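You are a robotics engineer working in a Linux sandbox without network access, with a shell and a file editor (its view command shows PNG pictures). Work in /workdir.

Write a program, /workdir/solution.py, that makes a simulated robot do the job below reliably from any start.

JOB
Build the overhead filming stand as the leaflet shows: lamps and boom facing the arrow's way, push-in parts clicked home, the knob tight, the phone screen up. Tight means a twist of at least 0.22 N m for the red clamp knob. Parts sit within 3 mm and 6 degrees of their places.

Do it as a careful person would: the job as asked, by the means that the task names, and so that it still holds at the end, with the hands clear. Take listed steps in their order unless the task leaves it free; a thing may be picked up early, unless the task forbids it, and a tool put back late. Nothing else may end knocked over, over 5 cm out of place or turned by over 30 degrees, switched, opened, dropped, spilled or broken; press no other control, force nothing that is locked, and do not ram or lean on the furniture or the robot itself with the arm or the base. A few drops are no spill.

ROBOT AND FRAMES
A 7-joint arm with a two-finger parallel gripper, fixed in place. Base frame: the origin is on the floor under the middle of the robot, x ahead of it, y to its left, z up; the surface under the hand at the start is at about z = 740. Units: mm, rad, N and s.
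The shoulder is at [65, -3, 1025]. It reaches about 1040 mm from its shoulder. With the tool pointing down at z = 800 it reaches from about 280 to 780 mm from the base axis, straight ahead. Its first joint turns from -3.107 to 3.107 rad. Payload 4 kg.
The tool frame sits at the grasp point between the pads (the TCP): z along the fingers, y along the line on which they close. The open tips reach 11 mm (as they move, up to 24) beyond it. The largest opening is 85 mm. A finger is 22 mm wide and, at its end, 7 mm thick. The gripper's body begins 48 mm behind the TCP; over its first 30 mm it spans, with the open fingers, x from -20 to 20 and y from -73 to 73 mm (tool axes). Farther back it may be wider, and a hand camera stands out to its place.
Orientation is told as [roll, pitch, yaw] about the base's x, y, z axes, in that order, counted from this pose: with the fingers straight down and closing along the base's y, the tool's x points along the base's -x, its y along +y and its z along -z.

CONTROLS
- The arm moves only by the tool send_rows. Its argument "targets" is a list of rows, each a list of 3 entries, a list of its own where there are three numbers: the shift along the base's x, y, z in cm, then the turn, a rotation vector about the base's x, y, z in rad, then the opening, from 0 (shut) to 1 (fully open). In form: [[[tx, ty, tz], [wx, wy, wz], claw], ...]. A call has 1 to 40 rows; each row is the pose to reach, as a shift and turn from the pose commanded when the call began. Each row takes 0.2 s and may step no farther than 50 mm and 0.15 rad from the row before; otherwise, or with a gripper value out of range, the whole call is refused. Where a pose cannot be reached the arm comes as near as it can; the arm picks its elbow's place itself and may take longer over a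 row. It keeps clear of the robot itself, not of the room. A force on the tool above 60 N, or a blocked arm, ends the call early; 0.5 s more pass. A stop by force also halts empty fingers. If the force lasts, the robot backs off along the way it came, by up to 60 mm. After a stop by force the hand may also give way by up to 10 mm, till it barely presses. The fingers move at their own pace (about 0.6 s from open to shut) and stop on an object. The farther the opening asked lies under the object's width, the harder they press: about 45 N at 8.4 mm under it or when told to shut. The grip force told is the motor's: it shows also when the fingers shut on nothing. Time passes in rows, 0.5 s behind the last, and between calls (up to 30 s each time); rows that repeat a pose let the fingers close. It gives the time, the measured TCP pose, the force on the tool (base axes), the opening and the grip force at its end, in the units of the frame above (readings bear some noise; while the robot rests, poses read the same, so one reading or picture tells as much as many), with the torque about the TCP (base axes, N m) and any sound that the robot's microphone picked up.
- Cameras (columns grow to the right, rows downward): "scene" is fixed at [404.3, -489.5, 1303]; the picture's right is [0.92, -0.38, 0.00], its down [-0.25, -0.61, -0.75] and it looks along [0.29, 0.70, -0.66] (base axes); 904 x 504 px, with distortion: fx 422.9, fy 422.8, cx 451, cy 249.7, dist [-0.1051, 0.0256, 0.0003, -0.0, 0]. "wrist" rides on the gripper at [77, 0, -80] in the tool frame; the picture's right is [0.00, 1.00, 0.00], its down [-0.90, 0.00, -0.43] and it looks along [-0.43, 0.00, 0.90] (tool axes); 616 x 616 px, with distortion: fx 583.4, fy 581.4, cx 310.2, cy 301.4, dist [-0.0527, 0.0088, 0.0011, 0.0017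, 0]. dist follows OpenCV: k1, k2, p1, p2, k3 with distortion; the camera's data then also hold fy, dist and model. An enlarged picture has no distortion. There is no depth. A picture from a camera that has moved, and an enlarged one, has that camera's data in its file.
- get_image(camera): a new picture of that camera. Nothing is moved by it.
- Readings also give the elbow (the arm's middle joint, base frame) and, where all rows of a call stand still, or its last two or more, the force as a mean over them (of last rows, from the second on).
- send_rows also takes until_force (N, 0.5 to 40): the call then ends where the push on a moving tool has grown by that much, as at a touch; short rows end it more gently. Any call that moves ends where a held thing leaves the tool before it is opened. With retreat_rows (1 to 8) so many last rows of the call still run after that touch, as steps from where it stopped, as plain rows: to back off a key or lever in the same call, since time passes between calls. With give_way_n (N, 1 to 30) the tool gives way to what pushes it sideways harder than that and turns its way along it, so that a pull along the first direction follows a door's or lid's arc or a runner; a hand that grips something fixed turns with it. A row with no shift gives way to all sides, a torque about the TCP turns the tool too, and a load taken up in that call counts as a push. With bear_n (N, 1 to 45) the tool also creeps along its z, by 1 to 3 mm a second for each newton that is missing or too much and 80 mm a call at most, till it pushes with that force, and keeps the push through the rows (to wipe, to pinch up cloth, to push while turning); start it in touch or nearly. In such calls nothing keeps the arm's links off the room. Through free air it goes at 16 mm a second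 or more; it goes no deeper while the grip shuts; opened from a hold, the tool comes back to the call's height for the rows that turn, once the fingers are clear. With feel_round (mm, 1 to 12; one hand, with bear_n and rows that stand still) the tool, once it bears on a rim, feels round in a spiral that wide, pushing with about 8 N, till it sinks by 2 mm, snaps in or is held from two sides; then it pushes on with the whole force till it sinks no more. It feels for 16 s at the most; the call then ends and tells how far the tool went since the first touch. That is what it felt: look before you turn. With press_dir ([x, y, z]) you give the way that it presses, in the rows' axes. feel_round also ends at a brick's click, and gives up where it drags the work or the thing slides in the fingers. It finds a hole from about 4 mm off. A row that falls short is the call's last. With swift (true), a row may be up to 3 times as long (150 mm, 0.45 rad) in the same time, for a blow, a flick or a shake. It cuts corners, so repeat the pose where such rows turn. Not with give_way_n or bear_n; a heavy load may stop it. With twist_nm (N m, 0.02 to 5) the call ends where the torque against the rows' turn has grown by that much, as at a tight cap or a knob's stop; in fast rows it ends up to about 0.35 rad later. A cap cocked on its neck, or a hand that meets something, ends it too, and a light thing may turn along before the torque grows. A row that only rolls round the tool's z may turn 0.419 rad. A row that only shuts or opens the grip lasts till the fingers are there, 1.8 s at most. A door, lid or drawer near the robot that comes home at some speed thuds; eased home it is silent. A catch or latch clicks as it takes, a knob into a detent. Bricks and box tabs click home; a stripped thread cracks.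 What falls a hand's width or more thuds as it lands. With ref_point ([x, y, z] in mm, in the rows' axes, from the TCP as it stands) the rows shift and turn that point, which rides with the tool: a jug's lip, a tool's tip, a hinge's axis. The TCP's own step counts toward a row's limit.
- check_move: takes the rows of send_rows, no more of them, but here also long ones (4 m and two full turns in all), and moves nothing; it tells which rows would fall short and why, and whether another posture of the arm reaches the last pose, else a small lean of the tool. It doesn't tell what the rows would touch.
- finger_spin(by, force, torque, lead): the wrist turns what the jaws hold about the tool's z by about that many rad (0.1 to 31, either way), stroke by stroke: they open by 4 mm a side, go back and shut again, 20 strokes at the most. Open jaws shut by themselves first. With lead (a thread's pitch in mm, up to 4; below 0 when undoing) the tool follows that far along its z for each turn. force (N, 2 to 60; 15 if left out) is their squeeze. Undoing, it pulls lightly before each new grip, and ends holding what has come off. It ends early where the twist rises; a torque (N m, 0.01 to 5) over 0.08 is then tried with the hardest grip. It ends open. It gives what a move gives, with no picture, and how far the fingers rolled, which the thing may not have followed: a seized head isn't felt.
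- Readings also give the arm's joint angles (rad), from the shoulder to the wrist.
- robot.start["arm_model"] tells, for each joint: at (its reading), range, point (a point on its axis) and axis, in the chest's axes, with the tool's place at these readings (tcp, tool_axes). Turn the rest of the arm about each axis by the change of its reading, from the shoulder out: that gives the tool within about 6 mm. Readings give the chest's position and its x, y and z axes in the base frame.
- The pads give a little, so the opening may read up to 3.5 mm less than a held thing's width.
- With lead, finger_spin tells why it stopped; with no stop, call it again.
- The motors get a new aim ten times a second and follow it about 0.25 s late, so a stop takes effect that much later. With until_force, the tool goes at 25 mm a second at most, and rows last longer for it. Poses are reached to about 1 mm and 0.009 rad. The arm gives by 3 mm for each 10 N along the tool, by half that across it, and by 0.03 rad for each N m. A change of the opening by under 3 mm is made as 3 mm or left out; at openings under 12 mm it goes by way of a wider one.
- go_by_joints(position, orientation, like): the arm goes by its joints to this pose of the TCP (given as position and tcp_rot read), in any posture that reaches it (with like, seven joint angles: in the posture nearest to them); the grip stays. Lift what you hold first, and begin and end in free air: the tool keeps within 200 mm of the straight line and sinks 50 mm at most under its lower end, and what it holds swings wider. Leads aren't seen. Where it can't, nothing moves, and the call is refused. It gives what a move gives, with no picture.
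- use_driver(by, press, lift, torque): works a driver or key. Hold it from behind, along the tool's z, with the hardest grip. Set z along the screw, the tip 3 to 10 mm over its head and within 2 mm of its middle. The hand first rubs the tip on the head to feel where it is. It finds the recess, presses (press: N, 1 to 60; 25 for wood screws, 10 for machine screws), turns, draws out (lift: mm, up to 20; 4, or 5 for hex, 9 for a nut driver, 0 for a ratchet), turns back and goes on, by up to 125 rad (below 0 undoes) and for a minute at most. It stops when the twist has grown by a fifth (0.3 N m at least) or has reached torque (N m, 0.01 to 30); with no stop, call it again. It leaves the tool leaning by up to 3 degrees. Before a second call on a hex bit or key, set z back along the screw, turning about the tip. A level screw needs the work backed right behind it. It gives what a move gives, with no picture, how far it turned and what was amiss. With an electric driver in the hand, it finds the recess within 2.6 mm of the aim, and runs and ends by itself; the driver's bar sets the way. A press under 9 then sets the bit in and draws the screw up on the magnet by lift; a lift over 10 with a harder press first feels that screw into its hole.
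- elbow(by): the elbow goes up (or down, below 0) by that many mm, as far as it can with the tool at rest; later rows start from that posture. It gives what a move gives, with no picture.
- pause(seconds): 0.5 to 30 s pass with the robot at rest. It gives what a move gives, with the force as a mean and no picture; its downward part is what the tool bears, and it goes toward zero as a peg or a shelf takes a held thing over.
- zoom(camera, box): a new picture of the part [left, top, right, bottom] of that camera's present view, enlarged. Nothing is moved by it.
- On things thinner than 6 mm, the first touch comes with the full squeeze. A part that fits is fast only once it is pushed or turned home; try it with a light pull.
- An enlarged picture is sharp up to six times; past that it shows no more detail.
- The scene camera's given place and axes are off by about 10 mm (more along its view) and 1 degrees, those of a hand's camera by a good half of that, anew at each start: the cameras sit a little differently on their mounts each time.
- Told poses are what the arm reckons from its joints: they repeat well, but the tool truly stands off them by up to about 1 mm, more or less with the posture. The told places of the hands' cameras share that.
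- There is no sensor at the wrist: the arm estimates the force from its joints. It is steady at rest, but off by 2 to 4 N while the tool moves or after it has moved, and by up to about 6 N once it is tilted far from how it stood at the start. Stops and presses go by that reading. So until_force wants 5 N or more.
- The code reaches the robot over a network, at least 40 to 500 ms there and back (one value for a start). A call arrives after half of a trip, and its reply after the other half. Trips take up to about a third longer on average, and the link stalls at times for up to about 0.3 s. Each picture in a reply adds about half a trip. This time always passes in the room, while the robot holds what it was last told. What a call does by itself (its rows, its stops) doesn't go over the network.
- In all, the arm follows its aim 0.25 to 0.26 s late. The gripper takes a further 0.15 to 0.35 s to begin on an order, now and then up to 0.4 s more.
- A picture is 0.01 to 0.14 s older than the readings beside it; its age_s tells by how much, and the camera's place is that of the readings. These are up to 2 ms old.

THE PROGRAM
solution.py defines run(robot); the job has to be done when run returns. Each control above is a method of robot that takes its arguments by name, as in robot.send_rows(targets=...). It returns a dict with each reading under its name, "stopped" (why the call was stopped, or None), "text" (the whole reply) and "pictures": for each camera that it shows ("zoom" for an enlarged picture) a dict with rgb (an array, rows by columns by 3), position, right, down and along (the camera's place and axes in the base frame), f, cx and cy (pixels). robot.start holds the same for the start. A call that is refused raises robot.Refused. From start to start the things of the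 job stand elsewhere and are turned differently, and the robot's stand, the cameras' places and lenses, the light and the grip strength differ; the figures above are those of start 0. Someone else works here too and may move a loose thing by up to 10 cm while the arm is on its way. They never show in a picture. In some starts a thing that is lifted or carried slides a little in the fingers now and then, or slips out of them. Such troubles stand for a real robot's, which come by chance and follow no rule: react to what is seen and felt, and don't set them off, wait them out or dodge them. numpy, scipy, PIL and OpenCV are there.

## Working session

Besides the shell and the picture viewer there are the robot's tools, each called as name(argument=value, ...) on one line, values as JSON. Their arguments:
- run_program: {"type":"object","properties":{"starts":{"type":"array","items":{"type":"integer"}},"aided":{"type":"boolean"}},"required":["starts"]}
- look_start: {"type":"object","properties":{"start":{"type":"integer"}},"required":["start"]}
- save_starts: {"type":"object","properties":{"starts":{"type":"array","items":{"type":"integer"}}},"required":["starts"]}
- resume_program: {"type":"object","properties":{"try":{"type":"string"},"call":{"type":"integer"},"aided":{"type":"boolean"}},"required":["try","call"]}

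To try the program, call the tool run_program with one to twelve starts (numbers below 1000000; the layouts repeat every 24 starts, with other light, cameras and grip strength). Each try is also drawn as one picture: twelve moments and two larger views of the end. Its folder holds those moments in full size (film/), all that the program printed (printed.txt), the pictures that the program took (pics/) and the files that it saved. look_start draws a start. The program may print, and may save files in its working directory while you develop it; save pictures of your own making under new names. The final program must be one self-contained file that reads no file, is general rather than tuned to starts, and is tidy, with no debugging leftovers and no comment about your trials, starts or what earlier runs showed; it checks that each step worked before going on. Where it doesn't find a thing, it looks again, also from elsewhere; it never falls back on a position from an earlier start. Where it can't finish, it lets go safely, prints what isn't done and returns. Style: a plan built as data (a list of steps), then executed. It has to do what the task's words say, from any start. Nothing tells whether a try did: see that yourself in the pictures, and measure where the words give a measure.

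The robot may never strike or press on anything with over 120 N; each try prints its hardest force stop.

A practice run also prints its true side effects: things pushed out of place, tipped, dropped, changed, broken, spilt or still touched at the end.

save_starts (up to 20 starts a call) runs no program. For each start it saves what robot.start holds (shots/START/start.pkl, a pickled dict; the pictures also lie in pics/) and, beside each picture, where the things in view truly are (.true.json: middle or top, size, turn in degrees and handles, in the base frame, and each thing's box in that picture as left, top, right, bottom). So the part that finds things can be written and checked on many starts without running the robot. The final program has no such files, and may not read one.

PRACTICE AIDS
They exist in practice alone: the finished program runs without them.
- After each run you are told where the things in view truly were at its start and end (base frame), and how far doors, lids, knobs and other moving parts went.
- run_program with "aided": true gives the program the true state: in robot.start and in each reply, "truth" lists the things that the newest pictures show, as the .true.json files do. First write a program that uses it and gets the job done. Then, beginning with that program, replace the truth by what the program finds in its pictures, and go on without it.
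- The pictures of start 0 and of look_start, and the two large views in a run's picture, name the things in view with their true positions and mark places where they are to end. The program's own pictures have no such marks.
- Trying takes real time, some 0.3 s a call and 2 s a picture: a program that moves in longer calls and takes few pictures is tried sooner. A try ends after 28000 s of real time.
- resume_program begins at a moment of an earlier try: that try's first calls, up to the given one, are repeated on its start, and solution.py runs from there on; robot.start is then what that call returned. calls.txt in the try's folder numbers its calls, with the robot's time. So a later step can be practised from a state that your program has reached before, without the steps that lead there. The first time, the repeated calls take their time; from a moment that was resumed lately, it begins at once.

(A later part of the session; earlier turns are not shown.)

```bash
cd /workdir; cat src/a_head.py src/b_solids.py src/c_models.py
```

```text
"""Builds the overhead filming stand.

The parts are found by fitting models of them to the edges in the wrist camera's pictures.
Each step of PLAN picks one part, measures how it sits in the fingers, fits it and checks it.
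Units are mm, rad and N; poses are 4 x 4 matrices in the base frame unless said otherwise.
"""
import copy
import itertools
import re
from dataclasses import dataclass
from functools import cache

import cv2
import numpy as np
from scipy.optimize import least_squares
from scipy.spatial.transform import Rotation

PI = np.pi
UP = np.array([0.0, 0.0, 1.0])


class Trouble(Exception):
    """An attempt went wrong; the step may be tried again."""


# ---------------------------------------------------------------- poses

def pose(shift=(0, 0, 0), turn=(0, 0, 0)):
    T = np.eye(4)
    T[:3, :3] = cv2.Rodrigues(np.array(turn, float))[0]
    T[:3, 3] = shift
    return T


def spin(angle):
    return pose(turn=(0, 0, angle))


def inverse(T):
    out = np.eye(4)
    out[:3, :3] = T[:3, :3].T
    out[:3, 3] = -T[:3, :3].T @ T[:3, 3]
    return out


def apply(T, points):
    return np.asarray(points, float) @ T[:3, :3].T + T[:3, 3]


def shifted(T, shift):
    return pose(shift) @ T


def turned(T, turn, about):
    """T turned by a rotation vector about a point."""
    return pose(about, turn) @ shifted(T, -np.asarray(about, float))


def turn_between(A, B):
    """The rotation vector that takes the axes of A to those of B."""
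    return Rotation.from_matrix(B[:3, :3] @ A[:3, :3].T).as_rotvec()


def halfway(A, B):
    return turned(shifted(A, (B - A)[:3, 3] / 2), turn_between(A, B) / 2, (A + B)[:3, 3] / 2)


def unit(v):
    return v / np.maximum(np.linalg.norm(v, axis=-1, keepdims=True), 1e-12)


def length(v):
    return float(np.linalg.norm(v))


def swing(a, b):
    """The smallest rotation vector that takes direction a to direction b."""
    axis = np.cross(a, b)
    return unit(axis) * np.arctan2(length(axis), np.dot(a, b))


def heading(v):
    return float(np.arctan2(v[1], v[0]))


def second(pair):
    return pair[1]


def wrap(angle):
    return (angle + PI) % (2 * PI) - PI


# ---------------------------------------------------------------- solids

def rect(a, b, radius=0.0):
    corners = np.array([[1, 1], [-1, 1], [-1, -1], [1, -1]]) * [a / 2 - radius, b / 2 - radius]
    if not radius:
        return corners
    arcs = [(k + np.linspace(0, 1, 5)) * PI / 2 for k in range(4)]
    return np.vstack([c + radius * np.c_[np.cos(t), np.sin(t)] for c, t in zip(corners, arcs)])


def disc(diameter, sides=32):
    t = np.arange(sides) * 2 * PI / sides
    return diameter / 2 * np.c_[np.cos(t), np.sin(t)]


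class Solid:
    """An outline drawn up through levels (z, or z and an inset), less its holes."""

    def __init__(self, outline, levels, at=(0, 0), colour=None, holes=()):
        outline = np.array(outline, float)
        half = np.abs(outline).max(0)
        levels = [level if isinstance(level, tuple) else (level, 0) for level in levels]
        rings = np.array([np.c_[outline * (1 - inset / half) + at, np.full(len(outline), z)]
                          for z, inset in levels])
        ahead = np.roll(rings, -1, axis=1)
        sides = unit(np.cross(ahead[:-1] - rings[:-1], rings[1:] - rings[:-1]))
        caps = np.tile(UP, (1, len(outline), 1))
        normals = np.concatenate([-caps, sides, caps])
        level_edges = rings, ahead, normals[:-1], normals[1:]
        rising_edges = rings[:-1], rings[1:], np.roll(sides, 1, axis=1), sides
        self.edges = [np.vstack([a.reshape(-1, 3), b.reshape(-1, 3)])
                      for a, b in zip(level_edges, rising_edges)]
        self.corners = rings.reshape(-1, 3)
        self.normals = np.vstack([sides.reshape(-1, 3), -UP, UP])
        self.offsets = (self.corners @ self.normals.T).max(0)
        self.low, self.high = self.corners.min(0), self.corners.max(0)
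        self.colour, self.holes = colour, holes

    def depth(self, points):
        """How far points lie inside the material (below 0: outside)."""
        depth = (self.offsets - points @ self.normals.T).min(-1)
        for hole in self.holes:
            depth = np.minimum(depth, (points @ hole.normals[:-2].T - hole.offsets[:-2]).max(-1))
        return depth

    def span(self, eye, points):
        """Where each line of sight enters and leaves the hull, in shares of its length."""
        rate = (points - eye) @ self.normals.T
        rate[np.abs(rate) < 1e-9] = 1e-9
        share = (self.offsets - self.normals @ eye) / rate
        return (np.where(rate < 0, share, 0).max(1).clip(0, 1),
                np.where(rate > 0, share, 1).min(1).clip(0, 1))

    def blocks(self, eye, points):
        """The share of each line of sight that runs through material."""
        enter, leave = self.span(eye, points)
        share = np.maximum(leave - enter, 0)
        for hole in self.holes:
            a, b = hole.span(eye, points)
            share -= np.maximum(np.minimum(b, leave) - np.maximum(a, enter), 0)
        return share

    def surface(self, step):
        """Points on the hull, about one step apart, with their normals."""
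        middle, half = self.corners.mean(0), (self.high - self.low) / 2
        ticks = [(np.arange(n) + 0.5) / n * 2 - 1 for n in np.ceil(2 * half / step).astype(int)]
        rays = [np.array(list(itertools.product(*(ticks[:k] + [[-1, 1]] + ticks[k + 1:])))) * half
                for k in range(3)]
        rays = np.vstack(rays) + self.low + half - middle
        reach = (rays @ self.normals.T) / (self.offsets - self.normals @ middle)
        return middle + rays / reach.max(1)[:, None], self.normals[reach.argmax(1)]


class Shape:
    """A rigid thing made of solids, with samples of its edges and of its coloured faces."""

    def __init__(self, solids, step=2.0):
        self.solids, self.step = solids, step
        self.corners = np.vstack([s.corners for s in solids])
        self.low, self.high = self.corners.min(0), self.corners.max(0)
        self.middle = (self.low + self.high) / 2
        self.radius = length(self.high - self.low) / 2
        self.balls = np.array([[*(s.low + s.high) / 2, length(s.high - s.low) / 2] for s in solids])
        self.sample_edges(step)
        self.sample_faces(2 * step)

    def holds(self, points):
        return np.any([s.depth(points) > 0 for s in self.solids], axis=0)

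    def sample_edges(self, step):
        every = [s for solid in self.solids for s in (solid, *solid.holes)]
        a, b, left, right = (np.vstack(c) for c in zip(*(s.edges for s in every)))
        size = np.linalg.norm(b - a, axis=1)
        count = np.ceil(size / step).astype(int)
        edge = np.repeat(np.arange(len(a)), count)
        share = np.concatenate([(np.arange(n) + 0.5) / n for n in count])
        points = a[edge] + (b - a)[edge] * share[:, None]
        along, left, right = unit(b - a)[edge], left[edge], right[edge]
        sharp = (left * right).sum(1) < 0.8
        across = np.cross(along, left)
        around = sum(self.holds(points + 0.1 * (np.cos(t) * left + np.sin(t) * across)).astype(int)
                     for t in (np.arange(12) + 0.5) * PI / 6)
        real = (around > 0) & (around < 12) & ((around != 6) | ~sharp)
        self.points, self.along, self.sharp = points[real], along[real], sharp[real]
        self.left, self.right, self.size = left[real], right[real], (size / count)[edge][real]

    def sample_faces(self, step):
        found = [s.surface(step) for s in self.solids]
        points, normals = (np.vstack(c) for c in zip(*found))
        colours = np.repeat([s.colour or "" for s in self.solids], [len(p) for p, _ in found])
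        bare = self.holds(points - 0.05 * normals) & ~self.holds(points + 0.05 * normals)
        self.skin, self.skin_normals, self.skin_colours = points[bare], normals[bare], colours[bare]

    def hides(self, eye, points):
        """Which points the shape hides from the eye, all in the shape's own frame."""
        hidden = np.zeros(len(points), bool)
        far = np.linalg.norm(points - eye, axis=1)
        balls = self.balls[:, :3] - eye
        ahead = (balls @ (points - eye).T / far).clip(0, far)
        passing = (balls ** 2).sum(1)[:, None] - 2 * ahead * (balls @ (points - eye).T / far) + ahead ** 2
        passing = passing < self.balls[:, 3:] ** 2
        for k in np.flatnonzero(passing.any(1)):
            near = passing[k] & ~hidden
            if near.any():
                hidden[near] = self.solids[k].blocks(eye, points[near]) * far[near] > 0.05
        return hidden

    def outline(self, eye):
        """The edge samples that show from the eye: sharp edges and the rims of round faces."""
        sight = eye - self.points
        rim = ((sight * self.left).sum(1) > 0) != ((sight * self.right).sum(1) > 0)
        index = np.flatnonzero(self.sharp | rim)
        return index[~self.hides(eye, self.points[index])]




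def distances(points, shape, most):
    """About how far points, in a shape's frame, are from it, up to most (below 0: inside)."""
    far = np.full(len(points), float(most))
    for box in (shape, *shape.solids):
        near = ((points > box.low - most) & (points < box.high + most)).all(1)
        if box is shape and not near.any():
            break
        if box is not shape and near.any():
            far[near] = np.minimum(far[near], -box.depth(points[near]))
    return far


def clearance(shape, T, others, most=25.0):
    """About the least distance from the shape to the other things, up to most (below 0: overlap)."""
    least = most
    for other, U in others:
        if length(apply(T, shape.middle) - apply(U, other.middle)) < shape.radius + other.radius + most:
            least = min(least, distances(apply(inverse(U) @ T, shape.points), other, most).min(),
                        distances(apply(inverse(T) @ U, other.points), shape, most).min())
    return least
# ---------------------------------------------------------------- the kit

BOARD_THICKNESS, PIN, SLOT = 9.0, -66.3, 104.0


def block(a, b, levels, at=(0, 0), colour=None, holes=()):
    return Solid(rect(a, b), levels, at, colour, holes)


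def socket(outer, inner, levels, at, colour):
    return Solid(outer, levels, at, colour, [Solid(inner, levels, at)])


def foot_shape():
    """Origin under the plate's middle, x along the arrow. The whole stand is told in this frame."""
    return Shape([
        Solid(rect(124, 124, 8), [0, 12], colour="blue"),
        socket(rect(34, 34), rect(20.3, 20.3), [12, 40], (8, 0), "blue"),
        socket(rect(20, 20), rect(10.3, 10.3), [12, 25], (44, 45), "blue"),
        socket(rect(20, 20), rect(10.3, 10.3), [12, 25], (44, -45), "blue"),
        socket(disc(20), disc(8.3), [12, 25], (-40, -43), "blue"),
        block(16, 8, [12, 12.3], (38, 0), "yellow"),
        Solid([[13, 0], [0, 11], [0, -11]], [12, 12.3], (46, 0), "yellow")])


def board_shape():
    """The parts board with its holders, in the foot's frame."""
    brackets = [block(a, b, [0, 5], (sx * (70 - a / 2), sy * (70 - b / 2)), "dark")
                for sx in (1, -1) for sy in (1, -1) for a, b in ((30, 8), (8, 30))]
    return Shape([
        block(700, 260, [-BOARD_THICKNESS, 0], (38, 20), "wood"), *brackets,
        socket(rect(22, 22), rect(9, 9), [0, 12], (-127, 10), "dark"),
        socket(rect(40, 40), rect(21, 21), [0, 24], (-127, 95), "dark"),
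        socket(rect(24, 24), rect(11, 11), [0, 12], (-197, 95), "dark"),
        socket(rect(24, 24), rect(11, 11), [0, 12], (-262, 95), "dark"),
        socket(rect(38, 60), rect(31, 15), [0, 13], (223, -20), "dark"),
        block(40, 96, [0, 9], (328, -20), "dark")], 5.0)


def microphone_shape():
    return Shape([
        Solid(disc(8, 16), [0, 12]),
        Solid(disc(15), [12, 55], colour="steel"),
        Solid(disc(24), [(55, 3.5), 61, 78, (81.5, 2.8), (84, 8)], colour="dark")], 1.5)


def lamp_shape():
    """The light faces along x."""
    head = [(64, 2.5), (64.7, 0.7), 66.5, 89.5, (91.3, 0.7), (92, 2.5)]
    return Shape([
        block(10, 10, [0, 12]),
        Solid(disc(16), [12, 64], colour="dark"),
        Solid(rect(22, 36, 2.6), head, colour="white"),
        block(0.4, 30, [67, 89], (11.2, 0), "yellow")], 1.5)


def column_shape():
    return Shape([
        block(20, 20, [(0, 0.8), 0.8, 133], colour="steel"),
        block(34, 34, [133, 141], colour="dark"),
        block(20, 20, [141, 156.5, (159, 1.6)], colour="steel"),
        Solid(disc(7.6, 16), [159, 166, (167.5, 1.2)])], 1.5)


def boom_shape():
    """Origin under the square hole; the slot lies along x, the pin behind."""
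    holes = [block(20.3, 20.3, [0, 20]), block(30.3, 14.3, [0, 20], (SLOT, 0))]
    return Shape([
        Solid(rect(223, 32, 6), [0, 20], (23.5, 0), "brown", holes),
        Solid(disc(8, 16), [20, 51, (54, 1.5)], (PIN, 0))])


def knob_shape():
    star = disc(42, 24)
    star[1::2] *= 39 / 42
    teeth = [Solid(star[[k - 1, k, k + 1]], [3, 14], colour="red") for k in range(0, 24, 2)]
    bore = [Solid(disc(8.5), [0, 14])]
    return Shape([Solid(star[1::2], [3, 14], colour="red", holes=bore), *teeth,
                  Solid(disc(34), [0, 3], colour="red", holes=bore)], 1.5)


def weight_shape():
    return Shape([socket(disc(38), disc(9), [0, 14], (0, 0), "grey")], 1.5)


def cradle_shape():
    solids = [block(30, 14, [0, 12]), block(40, 56, [12, 17], colour="yellow")]
    for sy in (1, -1):
        window = block(20, 17, [12, 17], (0, sy * 50))
        solids.append(block(67, 38.5, [12, 17], (0, sy * 47.25), "yellow", [window]))
        for sx in (1, -1):
            solids.append(block(2, 30.5, [17, 23.5], (sx * 32.5, sy * 51.25)))
            solids.append(block(17, 2, [17, 23.5], (sx * 21.5, sy * 65.5)))
    return Shape(solids)


def phone_shape():
    """The speaker's slit lies along y."""
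    return Shape([
        Solid(rect(58, 124, 7.5), [0, 8], colour="red"),
        Solid(rect(53.5, 119.5, 5), [8, 8.2], colour="glass"),
        block(14, 1.6, [8.2, 8.4], (0, 56))])


FOOT, BOARD = foot_shape(), board_shape()
TABLE = Shape([block(1800, 700, [-40, -BOARD_THICKNESS], (38, 70))], 60.0)
LEAFLET = Shape([block(420, 305, [-3, 0], (0, 152.5))], 6.0)
LEAFLET_PLACE = pose((38, 197, -7), (PI / 3, 0, 0))
EASEL = Shape([block(420, 192, [-BOARD_THICKNESS, -6], (38, 293))], 8.0)
UNDER_LEAFLET = Solid([[0, -3], [94, -167], [305, -3]], [-210, 210])  # in the order y, z, x of the leaflet
WALL = Shape([block(1800, 40, [-40, 900], (38, 450))], 60.0)
SHAPES = {"foot": FOOT, "microphone": microphone_shape(), "lamp": lamp_shape(), "column": column_shape(),
          "boom": boom_shape(), "knob": knob_shape(), "weight": weight_shape(),
          "cradle": cradle_shape(), "phone": phone_shape()}


# ---------------------------------------------------------------- the hand

OPEN = 85.0
WRIST = 310.0
CAMERA_PITCH = 0.4448
CAMERA = pose((77, 0, -80.9), (0, -CAMERA_PITCH, 0)) @ spin(PI / 2)
DOWN = pose(turn=(0, PI, 0))


def tip_reach(gap):
    """How far the finger tips stand out beyond the TCP at an opening."""
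    return 11 + float(np.sqrt(57.1 ** 2 - (37.6 - (OPEN - gap) / 2) ** 2)) - 43


@cache
def finger_shape(gap):
    """The fingers at an opening in whole mm, in the tool's frame."""
    tip, half = tip_reach(gap), gap / 2
    solids = []
    for side in (1, -1):
        solids += [block(22, 7.5, [tip - 38, tip], (0, side * (half + 3.75))),
                   block(22, 15, [tip - 42, tip - 22], (0, side * (half + 8))),
                   block(40, 31, [tip - 62, tip - 38], (0, side * (half + 16)))]
    return Shape(solids, 4.0)


@cache
def hand_shape(gap):
    """The fingers with their linkage, the gripper's body, the cameras and the wrist."""
    return Shape([
        *finger_shape(gap).solids, block(40, 2 * max(64, gap / 2 + 31), [-98, -48]),
        Solid(disc(84, 12), [-150, -66]), Solid(disc(100, 12), [-WRIST - 45, -140]),
        block(170, 46, [-125, -68], (17, 0)), block(45, 96, [-185, -130], (60, 0))], 7.0)
```

```bash
cd /workdir; cat src/h_plan.py
```

```text
# ---------------------------------------------------------------- choosing grasps and ways

def round_about(count, first=0.0):
    return tuple(first + 2 * PI * k / count for k in range(count))


@dataclass(frozen=True)
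class Hold:
    """A way to take a part: the pads close on width mm at centre, with their tips bite mm beyond it.

    The tool may stand at one of the yaws, lean about the line of closing by an angle
    between the tilts, and stay higher by one of the rises. With a roll it comes from the part's side.
    """
    centre: tuple
    width: float
    bite: float
    yaws: tuple
    tilts: tuple = (0, 0)
    rises: tuple = (0,)
    cost: float = 0.0
    roll: float = 0.0

    def grip(self, yaw, tilt):
        """The tool's pose in the part's frame."""
        return (pose(self.centre) @ spin(yaw) @ pose(turn=(self.roll, 0, 0)) @ pose(turn=(0, tilt, 0)) @ DOWN
                @ pose((0, 0, self.bite - tip_reach(self.width))))


LENGTHWISE, CROSSWISE = round_about(2), round_about(2, PI / 2)
BY_HEAD, BY_SHAFT = (0, 1.8), (1.0, 2.2)
HOLDS = {
    "microphone": [Hold((0, 0, 70), 24, 10, round_about(24), BY_HEAD, (0, 4, 7))],
    "lamp": [Hold((0, 0, 78), 36, 10, LENGTHWISE, BY_HEAD, (0, 4, 7)),
             Hold((0, 0, 85), 36, 6, LENGTHWISE, BY_HEAD, (0,), 0.8),
             Hold((0, 0, 78), 22.4, 10, CROSSWISE, BY_HEAD, (0, 4, 7))],
    "column": [Hold((0, 0, 137), 34, 12, round_about(4), BY_HEAD, (0, 4, 9)),
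               Hold((0, 0, 105), 20, 9, round_about(4), BY_SHAFT, (0, 4), 0.3)],
    "boom": [Hold((x, 0, 10), 32, 7, LENGTHWISE, (0, 0.65), (0, 3), cost) for x, cost in ((0, 0), (28, 0.1), (55, 0.6))],
    "knob": [Hold((0, 0, 8), 40.6, 4.5, round_about(12, PI / 12), (0, 0), (0, 2))],
    "weight": [Hold((0, 0, 7), 38, 4.5, round_about(24), (0, 0), (0, 2))],
    "cradle": [Hold((0, 0, 14.5), 40, 6, CROSSWISE, (0, 0), (0, 2.5)),
               *(Hold((0, y, 17.5), 67, 8, CROSSWISE, (0, 0), (0, 4), 0.7) for y in (48, -48))],
    "phone": [Hold((0, y, 4), 58, 6.5, CROSSWISE, (0, 0), (0, 2, 3.5), abs(y) / 40) for y in (0, 12, -12)],
}
SPARE_HOLDS = {  # for parts that have fallen
    "microphone": [Hold((0, 0, 35), 15, 5, round_about(24), cost=0.3)],
    "lamp": [Hold((0, 0, 45), 16, 5, round_about(24), cost=0.3)],
    "boom": [Hold((122, 0, 10), 32, 5, LENGTHWISE),
             *(Hold((30, 0, 10), 20, 0, LENGTHWISE, roll=roll) for roll in CROSSWISE)],
    "cradle": [Hold((0, 0, 5), 14, 5, LENGTHWISE)],
    "phone": [Hold((0, y, 4), 58, 3, CROSSWISE) for y in (45, -45)],
}
TALL = ("microphone", "lamp", "column")
TILTS = np.arange(-24, 25) * 0.09
SIDE_ROOM = ((10, 0.0), (6, 0.15), (3.5, 0.5))  # mm beside the part as the fingers come, and what so little costs
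BACK_OFF, LIFT, HOVER = 65.0, 30.0, 40.0
PARKING = [(x, y, -BOARD_THICKNESS) for y in (-185, -235) for x in range(-360, 361, 40)]


@dataclass
class Grasp:
    """The tool's pose in a part's frame, the opening to come with, and where the part is to go.

    The pads may stand off the hold's faces by the angle skew, and their middle aside mm off the part's;
    held is the tool's pose in the part's frame once the fingers have drawn the part square.
    """
    hold: Hold
    grip: np.ndarray
    held: np.ndarray
    cost: float = 0.0
    opening: float = OPEN
    skew: float = 0.0
    aside: float = 0.0
    seat: np.ndarray = None

    @property
    def widest(self):
        return self.hold.width * np.cos(self.skew) + 22 * np.sin(self.skew)


def tilts_to_leave(part, grasp):
    """The tilts at which a grasp may put a part on the table.

    A tall part is stood up only if it stood before. One that lies the wrong way up may be left
    on an edge, leaning so far that it settles the right way up.
    """
    axis, angles = grasp.held[:3, 1], [0]
    if part.kind in TALL:
        angles = [PI / 2, -PI / 2] + [0] * bool(part.pose[2, 2] > 0.99 and not grasp.skew)
    elif part.kind == "weight":
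        angles = [0, PI]
    elif grasp.hold.roll:
        axis, angles = np.array([1, 0, 0]), [0.75, -0.75]
    elif part.pose[2, 2] < 0.5:
        angles = [0, 1.17, -1.17]
    return [pose(turn=angle * axis) for angle in angles]


def backed(T, by):
    return T @ pose((0, 0, -by))


def shortfall(value, wanted):
    """A cost that is 0 from the wanted value up, 1 at nothing, and without end below."""
    return np.inf if value < 0 else max(0.0, 1 - value / wanted) ** 2


class Planner:
    """Finds tool poses that the arm reaches and that keep the hand clear."""

    def __init__(self, arm, bench):
        self.arm, self.bench = arm, bench

    def strain(self, poses):
        """The cost of being near the end of the arm's reach or of the wrist's turn."""
        spare = min(self.arm.spare(T) for T in poses)
        return shortfall(spare, 24) + 0.3 * shortfall(PI - abs(self.arm.roll(poses[0])), 0.3)

    def crowding(self, poses, gap, part):
        """The cost of the hand's nearness to things other than the part."""
        hand = hand_shape(round(gap))
        fixed = min(clearance(hand, T, self.bench.obstacles(part), 2) for T in poses)
        if fixed < 0.5:
            return np.inf
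        return 2 * shortfall(min(clearance(hand, T, self.bench.delicate(part), 18) for T in poses) - 2, 16)

    def neat_grasps(self, part):
        """Grasps that hold a part squarely, as fitting it asks."""
        rise = part.pose[2, :3]
        for hold in HOLDS[part.kind]:
            tilts = TILTS[(np.abs(TILTS) >= hold.tilts[0]) & (np.abs(TILTS) <= hold.tilts[1])]
            for yaw, tilt, up in itertools.product(hold.yaws, tilts, hold.rises):
                grip = hold.grip(yaw, tilt)
                grip = shifted(grip, up * (rise - (rise @ grip[:3, 1]) * grip[:3, 1]))
                cost = hold.cost + abs(tilt + 0.18 * (part.kind in TALL)) + 0.06 * up
                end_hidden = part.kind in TALL and 0.15 < tilt < 1.15
                yield Grasp(hold, grip, grip, cost + 0.7 * end_hidden)

    def rough_grasps(self, part, count, dice):
        """Grasps eased from random square ones, which do to get a part out of a tight spot or to turn it over."""
        holds, found = HOLDS[part.kind] + SPARE_HOLDS.get(part.kind, []), []
        for hold in dice.choice(holds, 100 * count):
            square = hold.grip(dice.choice(hold.yaws), dice.uniform(-PI, PI))
            tool, tilts = part.pose @ square, tilts_to_leave(part, Grasp(hold, square, square))
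            if tool[2, 2] < -0.5 and abs(tool[2, 1]) < 0.45 and min((T @ square)[2, 2] for T in tilts) < -0.1:
                found.append((hold, square, round(min(OPEN, hold.width + dice.choice((12, 22, 50))))))
        return [self.eased(part, *seed) for seed in found[:count]]

    def eased(self, part, hold, square, opening):
        """The grasp near a square one that leaves room all round, by going askew, off the middle and less deep."""
        across, tip, own = square[:3, 1], tip_reach(hold.width), [(part.shape, part.pose)]
        offsets = (part.shape.skin - hold.centre) @ across
        faces = [part.shape.skin[np.abs(offsets - side * hold.width / 2) < 0.7] for side in (1, -1)]
        fixed, delicate = self.bench.obstacles(part), self.bench.delicate(part)

        def grasp_at(x):
            grip = nudged(square, x / [1, 1, 1, 50, 50, 50], hold.centre)
            pad, turn = apply(grip, (0, 0, tip - 8)), swing(grip[:3, 1], across)
            aside = (hold.centre - pad) @ across
            grasp = Grasp(hold, grip, shifted(turned(grip, turn, pad), aside * across), 0, opening, length(turn) + 1e-6, aside)
            sides = [apply(inverse(grip), face) for face in faces]
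            bite = min(np.minimum(11 - np.abs(side[:, 0]), tip - side[:, 2]).max(initial=-50) for side in sides)
            grasp.cost = hold.cost + 0.5 + 2 * grasp.skew + 0.03 * abs(aside) + shortfall(bite - 2.5, 7)
            grasp.cost += np.inf if abs(aside) > (opening - hold.width) / 2 else 0
            return grasp, bite

        def lacks(x):
            grasp, bite = grasp_at(x)
            tool, hand, shut = part.pose @ grasp.grip, hand_shape(opening), hand_shape(round(hold.width + 10))
            way = [*((hand, backed(tool, back)) for back in np.linspace(0, BACK_OFF, 4)), (shut, shifted(tool, LIFT * UP))]
            steepness = -max(tool[2, 2], min((T @ grasp.held)[2, 2] for T in tilts_to_leave(part, grasp)))
            margins = [bite - 3, 40 * (steepness - 0.28), 30 * (0.65 - grasp.skew),
                       (opening - hold.width) / 2 - abs(grasp.aside),
                       clearance(shut, part.pose @ grasp.held, own, 4) - 1.5,
                       *(clearance(hand, T, own, 5) - 2.5 for _, T in way[:-1])]
            for body, T in way:
                margins += [self.arm.spare(T), clearance(body, T, fixed, 3) - 0.5, clearance(body, T, delicate, 5) - 2]
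            return np.r_[(2 - np.array(margins)).clip(0), 1.5 * grasp.skew, 0.02 * grasp.aside, 0.1 * max(0, 10 - bite)]

        return grasp_at(least_squares(lacks, np.zeros(6), x_scale=6.0, max_nfev=40, ftol=0.002).x)[0]

    def taking(self, part, grasp):
        """The cost of the room at the part, with the best opening for it."""
        tool, best = part.pose @ grasp.grip, (np.inf, OPEN)
        way = [backed(tool, back) for back in np.linspace(0, BACK_OFF, 4)]
        closed = self.crowding([tool, shifted(tool, LIFT * UP)], grasp.hold.width, part)
        gaps = [(grasp.opening, 0)] if grasp.skew else [(grasp.hold.width + 2 * side, cost) for side, cost in SIDE_ROOM]
        for gap, cost in ((min(OPEN, gap), cost) for gap, cost in gaps):
            if closed + cost < closed + best[0]:
                if all(clearance(hand_shape(round(gap)), T, [(part.shape, part.pose)], 3) > 2.5 for T in way):
                    best = min(best, (cost + self.crowding(way, gap, part), gap))
        return best[0] + closed, best[1]

    def placing(self, part, grasp, seats, depth, sink):
        """The cost of the best of the seats for a grasp, and that seat."""
        ways = [[shifted(seat @ grasp.held, up * UP) for up in (sink, depth + HOVER)] for seat in seats]
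        ways = [[*way, backed(way[0], BACK_OFF)] for way in ways]
        strains = [self.strain(way) + 0.01 * length(turn_between(part.pose, seat)) + 0.6 * (1 - abs(seat[2, 2]))
                   + abs(seat[:2, 2] @ unit(seat[:2, 3])) for way, seat in zip(ways, seats)]
        best = np.inf, None
        for k in np.argsort(strains):
            if strains[k] < best[0]:
                cost = strains[k] + self.crowding(ways[k], grasp.hold.width + 10, part)
                cost += self.crowding(ways[k][:1], grasp.hold.width, part)
                best = (cost, seats[k]) if cost < best[0] else best
        return best

    def best(self, part, grasps, seats, depth=0.0, sink=0.0, most=np.inf):
        """The best of the grasps, if one costs under most; seats gives the places that a grasp may bring the part to."""
        grasps, best = [grasp for grasp in grasps if (part.pose @ grasp.grip)[2, 2] < -0.25], None
        for grasp in grasps:
            tool = part.pose @ grasp.grip
            grasp.cost += 0.3 * (1 + tool[2, 2]) + self.strain([tool, backed(tool, BACK_OFF), shifted(tool, LIFT * UP)])
        for grasp in sorted(grasps, key=lambda grasp: grasp.cost):
            if grasp.cost >= most:
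                break
            cost, grasp.opening = self.taking(part, grasp)
            grasp.cost += cost
            if grasp.cost < most:
                cost, grasp.seat = self.placing(part, grasp, seats(grasp), depth, sink)
                grasp.cost += cost
                best, most = (grasp, grasp.cost) if grasp.cost < most else (best, most)
        return best

    def grasp(self, part, seats, depth=0.0, sink=0.0, most=np.inf):
        """The best neat grasp that brings a part to one of the seats."""
        return self.best(part, self.neat_grasps(part), lambda grasp: seats, depth, sink, most)

    def parking(self, part, most=np.inf):
        """The best grasp that brings a part to an open spot."""
        spots, dice = self.open_spots(part), np.random.default_rng(int(self.arm.reading["t"]))
        tries = 4 if most == np.inf else int(most > 2)
        for grasps in (self.rough_grasps(part, 10, dice) if k else self.neat_grasps(part) for k in range(1 + tries)):
            grasp = self.best(part, grasps, lambda grasp: self.rests(part, grasp, spots), most=most)
            if grasp:
                return grasp

    def open_spots(self, part):
        """The two most open spots on the table in front of the board."""
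        taken = np.vstack([apply(T, other.corners) for other, T in self.bench.others(part)])[:, :2]

        def cost(spot):
            room = np.linalg.norm(taken - spot[:2], axis=1).min() - part.shape.radius
            return 9 * shortfall(room, 70) + abs(length(spot[:2]) - 480) / 200 + length(spot - part.middle) / 1000

        return sorted(apply(self.bench.board, PARKING), key=cost)[:2]

    def rests(self, part, grasp, spots):
        """The poses in which a grasp can leave a part at the spots, with room on the table for it to settle."""
        bench, seats = self.bench, []
        tilts = [T for T in tilts_to_leave(part, grasp) if (T @ grasp.held)[2, 2] < -0.25]
        for spot, tilt, yaw in itertools.product(spots, tilts, round_about(12, heading(bench.board[:3, 0]))):
            T = spin(yaw) @ tilt
            corners = apply(T, part.shape.corners)
            shift = spot - np.r_[apply(T, part.shape.middle)[:2], corners[:, 2].min()]
            settled = spot - 2 * part.shape.radius * T[:3, 2] * (T[2, 2] > 0.1)
            if bench.over([settled], TABLE, -15)[0] and not bench.over(corners + shift, BOARD, 8).any():
                seats.append(shifted(T, shift))
        return seats

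    def touch(self, point):
        """The pose in which the shut fingers touch a point from above."""
        poses = [leaning(point + tip_reach(0) * UP, (0, 0, 0), yaw) for yaw in round_about(12)]
        return min(poses, key=lambda T: self.strain([T]) + self.crowding([shifted(T, 3 * UP)], 0, None)
                   + 0.1 * length(turn_between(T, self.arm.aim)))

    def vantage(self, target, distance, aside, slant, but=None):
        """A pose with a free view of the target, as near as may be to the wanted bearing and slant."""
        changes = itertools.product(np.arange(-8, 9) * 0.25, np.arange(-8, 8) * 0.08, (0, 50))
        for turn, tip, farther in sorted(changes, key=lambda c: abs(c[0]) + 2.5 * abs(c[1]) + c[2] / 150):
            T = viewing(target, distance + farther, heading(target) + aside + turn, slant + tip)
            if self.arm.spare(T) > 10 and clearance(hand_shape(round(OPEN)), T, self.bench.obstacles(), 35) >= 35:
                eye = apply(T, CAMERA[:3, 3])
                above = target + 25 * unit(eye - target)
                if not any(shape.hides(apply(inverse(U), eye), apply(inverse(U), [above]))[0]
                           for shape, U in self.bench.things(but) if but):
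                    return T
        raise Trouble("no place to look from")

    def raised(self, T, height):
        """T at a height, drawn in or out as far as the arm's reach asks."""
        out = unit(T[:3, 3] * [1, 1, 0])
        poses = (shifted(T, max(0, height - T[2, 3]) * UP + by * out) for by in sorted(range(-300, 200, 15), key=abs))
        return next((U for U in poses if self.arm.spare(U) > min(8, self.arm.spare(T) - 1)), None)

    def room(self, poses):
        """The least room that the hand, and the part in it, have at the poses."""
        arm, obstacles = self.arm, self.bench.obstacles(self.arm.load)
        bodies = [(hand_shape(round(max(arm.gap, arm.opening))), np.eye(4))]
        bodies += [(arm.load.shape, inverse(arm.grip))] if arm.load else []
        least = 25.0
        for T, (shape, place) in itertools.product(poses, bodies):
            least = clearance(shape, T @ place, obstacles, least) if least > 0 else least
        return least

    def arch(self, start, goal):
        """The best way up, across and down, or None."""
        best = np.inf, None
        lowest = max(start[2, 3], goal[2, 3])
        for height in (0, *np.arange(lowest, max(lowest + 1, 1260), 40)):
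            a, b = self.raised(start, height), self.raised(goal, height)
            if a is None or b is None or height / 2000 > best[0]:
                continue
            up, down = between(start, a, step=30), between(b, goal, step=30)
            across = between(a, b, self.arm.turns_to([start, *up, *between(a, b), *down]))
            poses = [*up, *across, *down] if height else across
            if min(self.arm.spare(T) for T in poses) > -3:
                cost = max(height, lowest) / 2000 + 2 * shortfall(self.room(across), 25)
                cost += shortfall(self.room([*up, *down]), 12)
                best = (cost, poses) if cost < best[0] else best
        return best[1]

    def route(self, goal):
        """Poses that take the hand to the goal; out of tight spots and into them it moves along its own axis."""
        start = self.arm.aim
        for out, back in sorted(itertools.product((0, 80, 160), repeat=2), key=sum):
            leaving = [backed(start, by) for by in range(20, out + 1, 20)]
            coming = [backed(goal, by) for by in range(back - 20, -1, -20)]
            if self.room(leaving + coming) > 0 and all(self.arm.spare(T) > -3 for T in leaving + coming):
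                poses = self.arch(backed(start, out), backed(goal, back))
                if poses:
                    return leaving + poses + coming
        raise Trouble("no free way")

    def go(self, goal):
        if not any(self.arm.follow(self.route(goal)) for _ in range(3)):
            raise Trouble("the arm fell short of a pose")
```

```bash
cd /workdir; cat src/d_view.py src/e_search.py src/e_search2.py
```

```text
# ---------------------------------------------------------------- pictures

def camera_pose(picture):
    T = np.eye(4)
    axes = np.array([picture["right"], picture["down"], picture["along"]], float).T
    T[:3, :3] = Rotation.from_matrix(axes).as_matrix()
    T[:3, 3] = picture["position"]
    return T


class View:
    """A picture without distortion, and the pose of the camera that took it."""

    def __init__(self, picture, mount=None, hand=()):
        self.K = np.array([[picture["f"], 0, picture["cx"]],
                           [0, picture.get("fy", picture["f"]), picture["cy"]], [0, 0, 1.0]])
        self.rgb = np.ascontiguousarray(picture["rgb"], np.uint8)
        if "dist" in picture:
            self.rgb = cv2.undistort(self.rgb, self.K, np.array(picture["dist"], float))
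        self.told = camera_pose(picture)
        self.mount = np.eye(4) if mount is None else mount
        self.hand = list(hand)
        self.tones = {}

    @property
    def pose(self):
        return self.told @ self.mount

    def project(self, points):
        """Pixels and depths of points."""
        local = apply(inverse(self.pose), points)
        depth = np.maximum(local[..., 2], 1e-3)
        return local[..., :2] / depth[..., None] * self.K.diagonal()[:2] + self.K[:2, 2], depth

    def covers(self, points, border=4):
        pixels, depth = self.project(points)
        size = np.array(self.rgb.shape[1::-1])
        return (depth > 20) & (pixels > border).all(-1) & (pixels < size - 1 - border).all(-1)

    def shows(self, points, others):
        """Which points are in the picture and not behind the hand or the other things."""
        seen = self.covers(points)
        for shape, T in [*self.hand, *others]:
            if seen.any():
                back = inverse(T)
                seen[seen] = ~shape.hides(apply(back, self.pose[:3, 3]), apply(back, points[seen]))
        return seen

    def tone(self, blur):
        """The picture on a log scale, on which edges count alike in light and in shade."""
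        if blur not in self.tones:
            self.tones = {blur: np.log(cv2.GaussianBlur(self.rgb.astype(np.float32), (0, 0), blur) + 25)}
        return self.tones[blur]


def lookup(image, pixels):
    pixels = np.ascontiguousarray(pixels, np.float32)
    return cv2.remap(image, pixels, None, cv2.INTER_LINEAR, borderMode=cv2.BORDER_REPLICATE)


# ---------------------------------------------------------------- fitting shapes to edges

FAINT_EDGE = 0.012
ANY = (-9, 9)
COLOURS = {  # ranges of red over green, green over blue, and green, on the log scale
    "red": ((0.3, 9), (-9, 0.25), ANY), "yellow": ((-0.1, 0.4), (0.3, 9), ANY),
    "brown": ((0.15, 0.5), (0.05, 0.5), ANY), "grey": ((-0.2, 0.22), (-9, 0.3), ANY),
    "white": ((-0.2, 0.22), (-9, 0.25), (4.5, 9)), "dark": (ANY, ANY, (0, 4.8)),
    "glass": ((-0.2, 0.2), ANY, ANY)}


def find_edges(view, points, along, reach):
    """Searches across each projected edge, up to reach mm, for the picture's edge.

    Gives the normals of the planes of sight, the offsets in mm and the edges' clearness.
    """
    pixels, depth = view.project(points)
    tangent = unit(view.project(points + 0.1 * along)[0] - pixels)
    across = np.c_[-tangent[:, 1], tangent[:, 0]]
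    scale = view.K[0, 0] / depth
    span = max(2.5, reach * float(np.median(scale)))
    stride = max(1.0, span / 14)
    steps = np.arange(-int(span / stride) - 2, int(span / stride) + 3) * stride
    image = view.tone(0.8 if stride < 1.5 else 1.6)
    line = pixels[:, None] + steps[:, None] * across[:, None]
    before, middle, after = (lookup(image, line + k * 1.5 * tangent[:, None]) for k in (-1, 0, 1))
    profile = (before + middle + after) / 3
    slope = np.linalg.norm(profile[:, 2:] - profile[:, :-2], axis=2) / 2
    aslant = np.linalg.norm(after - before, axis=2)[:, 2:-2] / 3 * stride
    a, b, c = slope[:, :-2], slope[:, 1:-1], slope[:, 2:]
    peak = (b >= a) & (b > c) & (aslant < 0.45 * b + 0.003)
    clear = peak * b ** 2 / (b ** 2 + (2 * FAINT_EDGE) ** 2) * (b > 0.7 * FAINT_EDGE)
    merit = clear * (b / b.max(1, keepdims=True).clip(1e-6)) ** 0.25 * np.exp(-(steps[2:-2] / span) ** 2)
    rows, best = np.arange(len(points)), merit.argmax(1)
    a, b, c = a[rows, best], b[rows, best], c[rows, best]
    between = ((a - c) / np.minimum(2 * (a - 2 * b + c), -1e-9)).clip(-0.5, 0.5)
    offset = (steps[2:-2][best] + between * stride) / scale
    slant = ((pixels - view.K[:2, 2]) / view.K.diagonal()[:2] * across).sum(1)
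    return np.c_[across, -slant] @ view.pose[:3, :3].T, offset, clear[rows, best]


def visible_edges(shape, T, view, others, most=500):
    """Points, directions and lengths, in the shape's frame, of its edges that a view shows."""
    eye = apply(inverse(T), view.pose[:3, 3])
    index = shape.outline(eye)
    index = index[view.shows(apply(T, shape.points[index]), others)]
    skip = len(index) // most + 1
    index = index[::skip]
    points, along = shape.points[index], shape.along[index]
    size = shape.size[index] * skip * np.linalg.norm(np.cross(along, unit(points - eye)), axis=1)
    return points, along, size


def edge_terms(view, T, edges, reach):
    """One view's part in a least-squares step: points, normals, offsets and weights."""
    points, along, size = edges
    points = apply(T, points)
    normals, offset, clear = find_edges(view, points, along @ T[:3, :3].T, reach)
    pixel = float(np.median(view.project(points)[1])) / view.K[0, 0]
    noise = max(0.35 * reach, 0.6 * pixel)
    return points, normals, offset, size * clear / (noise ** 2 + offset ** 2) / 8


def slopes(points, normals, about):
    return np.c_[normals, np.cross(points - about, normals)]


def nudged(T, step, about):
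    return shifted(turned(T, step[3:], about), step[:3])


def fit(shape, T, views, others=(), reaches=(5, 3, 2, 1.2, 0.7, 0.4), slack=None):
    """The pose near T that lays the shape's edges on those in the views.

    slack tells how far T may be off: along and about the three axes of a frame.
    """
    axes, spread = slack or (np.eye(3), (30, 30, 30, 0.7, 0.7, 0.7))
    scaled = np.kron(np.eye(2), axes) / spread
    prior = scaled @ scaled.T
    first = T
    for reach in reaches:
        sights = [(view, visible_edges(shape, T, view, others)) for view in views]
        for _ in range(3):
            about = apply(T, shape.middle)
            moved = np.r_[about - apply(first, shape.middle), turn_between(first, T)]
            A, b = prior.copy(), -prior @ moved
            for view, edges in sights:
                if len(edges[0]) > 5:
                    points, normals, offset, weight = edge_terms(view, T, edges, reach)
                    J = slopes(points, normals, about)
                    A += J.T @ (J * weight[:, None])
                    b += J.T @ (offset * weight)
            T = nudged(T, np.linalg.solve(A, b), about)
    return T


def agreement(shape, T, views, others=(), tolerance=0.5):
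    """The share of the shape's visible edges that the views bear out, and their length in mm."""
    good = total = 0.0
    for view in views:
        points, along, size = visible_edges(shape, T, view, others)
        if len(points) > 5:
            points = apply(T, points)
            _, offset, clear = find_edges(view, points, along @ T[:3, :3].T, 2 * tolerance)
            pixel = view.project(points)[1] / view.K[0, 0]
            good += (size * clear * np.exp(-offset ** 2 / (tolerance ** 2 + pixel ** 2))).sum()
            total += size.sum()
    return good / max(total, 1e-6), total


def colouring(shape, T, views, others=(), colours=tuple(COLOURS)):
    """How much of the shape's faces the views show in their colours, and how much they show in all."""
    good = total = 1e-6
    for view in views:
        eye, points = apply(inverse(T), view.pose[:3, 3]), shape.skin + 0.1 * shape.skin_normals
        facing = (unit(eye - points) * shape.skin_normals).sum(1)
        index = np.flatnonzero((facing > 0.15) & np.isin(shape.skin_colours, colours))
        index = index[~shape.hides(eye, points[index]) & view.shows(apply(T, points[index]), others)]
        if len(index):
            red, green, blue = lookup(view.tone(0.8), view.project(apply(T, points[index]))[0][None])[0].T
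            tone = np.c_[red - green, green - blue, green]
            low, high = np.array([COLOURS[c] for c in shape.skin_colours[index]]).transpose(2, 0, 1)
            good += facing[index] @ ((tone > low) & (tone < high)).all(1)
            total += facing[index].sum()
    return good, total


def calibrate(shape, T, views, mount, others=(), reaches=(12, 9, 7, 5, 4, 3, 2, 1.5)):
    """Fits the shape's pose together with the camera's error on its mount (changed in place)."""
    prior = np.diag(1 / np.array([50, 50, 50, 0.5, 0.5, 0.5, 6, 6, 6, 0.02, 0.02, 0.02]) ** 2)
    for reach in reaches:
        sights = [(view, visible_edges(shape, T, view, others, 900)) for view in views]
        for _ in range(3):
            about = apply(T, shape.middle)
            A = prior.copy()
            b = -prior @ np.r_[np.zeros(6), mount[:3, 3], turn_between(np.eye(4), mount)]
            for view, edges in sights:
                if len(edges[0]) > 5:
                    points, normals, offset, weight = edge_terms(view, T, edges, reach)
                    local = apply(inverse(view.pose), points), normals @ view.pose[:3, :3]
                    J = np.c_[slopes(points, normals, about), -slopes(*local, 0)]
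                    weight *= 30 / max(weight.sum(), 30)
                    A += J.T @ (J * weight[:, None])
                    b += J.T @ (offset * weight)
            step = np.linalg.solve(A, b)
            T = nudged(T, step[:6], about)
            mount[:] = mount @ pose(step[6:9], step[9:])
    return T


def guess_mount(poses, views, mount):
    """One pose and the camera's error on its mount (changed in place) from the poses fitted in single views."""
    sightings = [inverse(view.pose) @ T for T, view in zip(poses, views)]

    def errors(x):
        T = poses[0] @ pose(x[:3], x[3:6])
        offs = [inverse(T) @ view.told @ pose(x[6:9], x[9:]) @ seen for view, seen in zip(views, sightings)]
        return np.concatenate([x[6:9] / 10, x[9:] / 0.02,
                               *(np.r_[D[:3, 3], 100 * turn_between(np.eye(4), D)] for D in offs)])

    x = least_squares(errors, np.zeros(12), loss="soft_l1").x
    mount[:] = pose(x[6:9], x[9:])
    return poses[0] @ pose(x[:3], x[3:6])


# ---------------------------------------------------------------- finding the foot

TABLE_HEIGHT = 740.0
WARMTH = {"wood": 0.45, "blue": -0.5, "yellow": 1.3, "dark": 0.0}


def spot_foot(view, middle, radius, cell, yaws, extent):
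    """The foot's rough pose and its merit, by matching warm and cold colours on the table's plane.

    extent is the half size of the piece of board round the foot that is matched.
    """
    height = TABLE_HEIGHT + BOARD_THICKNESS
    ticks = np.arange(-radius - extent, radius + extent, cell)
    ground = np.stack([*np.meshgrid(ticks, ticks), np.zeros((len(ticks),) * 2)], -1) + [*middle[:2], height + 8]
    tone = view.tone(1.6)
    warmth = lookup(tone[..., 0] - tone[..., 2], view.project(ground)[0]).clip(-0.8, 1.2)
    seen = view.covers(ground)
    if not seen.any():
        return np.eye(4), 0.0
    warmth[~seen] = np.median(warmth[seen])
    side = int(extent / cell)
    best = np.eye(4), 0.0
    for yaw in yaws:
        pattern = np.zeros((2 * side + 1,) * 2, np.float32)
        for solid in (*BOARD.solids, *FOOT.solids):
            hull = cv2.convexHull(np.int32(16 * (apply(spin(yaw), solid.corners)[:, :2] / cell + side)))
            cv2.fillConvexPoly(pattern, hull, WARMTH[solid.colour], shift=4)
        pattern -= cv2.blur(pattern, (side // 2 * 2 + 1,) * 2)
        merit = cv2.matchTemplate(warmth, pattern - pattern.mean(), cv2.TM_CCORR) / (pattern ** 2).sum()
        row, column = np.unravel_index(merit.argmax(), merit.shape)
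        if merit[row, column] > best[1]:
            best = pose([*ground[row + side, column + side, :2], height], (0, 0, yaw)), float(merit[row, column])
    return best


def fit_foot(view, guess, radius):
    """The foot's pose in one view and its agreement, from a rough guess."""
    yaws = heading(guess[:3, 0]) + np.radians(np.arange(-9, 10, 3))
    rough = spot_foot(view, guess[:3, 3], radius, 1.5, yaws, 90)[0]
    fits = [fit(FOOT, shifted(rough, (rough[:3, 3] - view.pose[:3, 3]) * farther), [view],
                reaches=(8, 6, 4, 3, 2, 1.2, 0.7)) for farther in (0, 0.025, -0.025)]
    return max(((T, agreement(FOOT, T, [view])[0]) for T in fits), key=second)




# ---------------------------------------------------------------- finding the parts

FOLDS = {"microphone": 0, "lamp": 1, "column": 4, "boom": 1, "knob": 0, "weight": 0, "cradle": 2, "phone": 1}
DIRECTIONS = 8
TILE = 96.0


def sphere(count):
    z, t = 1 - (2 * np.arange(count) + 1) / count, np.arange(count) * PI * (3 - 5 ** 0.5)
    return np.c_[np.sqrt(1 - z ** 2) * np.cos(t), np.sqrt(1 - z ** 2) * np.sin(t), z]


SIGHTS = sphere(160)


@cache
def sketches(kind, count=48):
    """Evenly spread points, with their directions, on a part's outline as seen from each of SIGHTS."""
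    shape, found = SHAPES[kind], []
    for sight in SIGHTS:
        index = shape.outline(shape.middle + 450 * sight)
        run = np.cumsum(shape.size[index] * np.linalg.norm(np.cross(shape.along[index], sight), axis=1))
        index = index[np.searchsorted(run, (np.arange(count) + 0.5) / count * run[-1])]
        found.append([shape.points[index] - shape.middle, shape.along[index]])
    return np.float32(found)


def turns_at_rest(kind, tilts, grain):
    """Rotations of a part at the given tilts, so close together that its rim moves by about grain."""
    shape, folds = SHAPES[kind], FOLDS[kind]
    girth = np.linalg.norm(shape.corners[:, :2] - shape.middle[:2], axis=1).max()
    turns = []
    for tilt in tilts:
        flat = abs(np.sin(tilt)) < 0.01
        yaws = 1 if flat else int(np.ceil(2 * PI * shape.radius * abs(np.sin(tilt)) / grain))
        rolls = int(np.ceil(2 * PI * girth / grain / folds)) if folds else 1
        rolls = 4 // folds if folds and abs(np.cos(tilt)) < 0.01 else rolls
        turns += [spin(2 * PI * i / yaws) @ pose(turn=(0, tilt, 0)) @ spin(2 * PI * k / rolls / max(folds, 1))
                  for i in range(yaws) for k in range(rolls)]
    return np.array(turns)[:, :3, :3]


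def edge_maps(view, known, blur):
    """How much each pixel speaks for an edge in each direction, leaving out those of known things."""
    tone = view.tone(0.8)
    dx, dy = (cv2.Sobel(tone, cv2.CV_32F, k, 1 - k, scale=1 / 8) for k in (1, 0))
    xx, yy, xy = (cv2.blur((a * b).sum(2), (3, 3)) for a, b in ((dx, dx), (dy, dy), (dx, dy)))
    strength = np.hypot(xx - yy, 2 * xy)
    clear, angle = strength / (strength + (4 * FAINT_EDGE) ** 2), np.arctan2(2 * xy, xx - yy)
    unknown = np.ones(clear.shape, np.uint8)
    for shape, T in known:
        points, along, size = visible_edges(shape, T, view, (), 9000)
        ends = [view.project(apply(T, points + k * along * shape.step / 2))[0] for k in (-1, 1)]
        cv2.polylines(unknown, list(np.int32(np.stack(ends, 1).round())), False, 0, 5)
    free = np.ones(clear.shape, np.uint8)
    for shape, T in view.hand:
        for solid in shape.solids:
            corners = view.project(apply(T, solid.corners))[0].clip(-9000, 9000)
            cv2.fillConvexPoly(free, cv2.convexHull(np.int32(corners)), 0)
    free = cv2.erode(free, np.ones((9, 9)))
    maps = []
    for k in range(DIRECTIONS):
        response = clear * unknown * free * np.cos(angle - 2 * PI * k / DIRECTIONS).clip(0) ** 2
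        response = cv2.GaussianBlur(cv2.dilate(response, np.ones((blur, blur))), (0, 0), blur / 3)
        response = (response - 0.6 * cv2.blur(response, (41, 41)) - 0.15) * free
        maps.append(np.pad(response, ((1, 1), (0, 0))))
    return np.float32(np.vstack(maps))


def votes(kind, turns, lifts, places, view, maps):
    """One view's votes for a part's middle at each lift over each place, with the matching turn."""
    sight = unit(view.pose[:3, 3] - places.mean(0) - lifts[:, None] * UP)
    nearest = (np.einsum("rji,rj->ri", turns, sight) @ SIGHTS.T).argmax(1)
    points, along = np.einsum("rij,rkmj->krmi", turns, sketches(kind)[nearest])
    points = (points + lifts[:, None, None] * UP).reshape(-1, 3)
    ends = [view.project(places.mean(0) + points + k * along.reshape(-1, 3))[0] for k in (0, 1)]
    right, down = (ends[1] - ends[0]).T
    direction = np.round(np.arctan2(right, -down) / PI * DIRECTIONS) % DIRECTIONS
    lens = view.K @ view.pose[:3, :3].T
    a, b = np.float32(points @ lens.T).T[:, :, None], np.float32((places - view.pose[:3, 3]) @ lens.T).T
    depth, rows = np.maximum(a[2] + b[2], 1), view.rgb.shape[0]
    u, v = (a[0] + b[0]) / depth, ((a[1] + b[1]) / depth).clip(-1, rows)
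    v += np.float32(1 + direction * (rows + 2))[:, None]
    return cv2.remap(maps, u, v, cv2.INTER_NEAREST).reshape(len(turns), -1, len(places)).mean(1)


def guesses(kind, tilts, tiles, views, maps, ground, cell):
    """Rough poses of a part at rest on the tiles, the best first."""
    shape = SHAPES[kind]
    turns = turns_at_rest(kind, tilts, 1.5 * cell)
    lifts = -((shape.corners - shape.middle) @ turns[:, 2].T).min(0)
    ticks = np.arange(cell / 2, TILE, cell) - TILE / 2
    grid = np.array([(x, y, 0) for x in ticks for y in ticks])
    found = []
    for tile in tiles:
        places = tile + grid
        places[:, 2] = ground(places)
        watching = [(view, m) for view, m in zip(views, maps) if view.covers(places[::7] + 30 * UP).any()]
        for first in range(0, len(turns), 100):
            some = slice(first, first + 100)
            total = sum((votes(kind, turns[some], lifts[some], places, view, m) for view, m in watching),
                        np.zeros((len(turns[some]), len(places))))
            for index in np.argsort(-total, axis=None)[:30]:
                r, p = np.unravel_index(index, total.shape)
                T = pose(places[p] + lifts[some][r] * UP)
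                T[:3, :3] = turns[some][r]
                found.append((total[r, p], T @ pose(-shape.middle)))
    return [T for _, T in sorted(found, key=lambda guess: -guess[0])]
```

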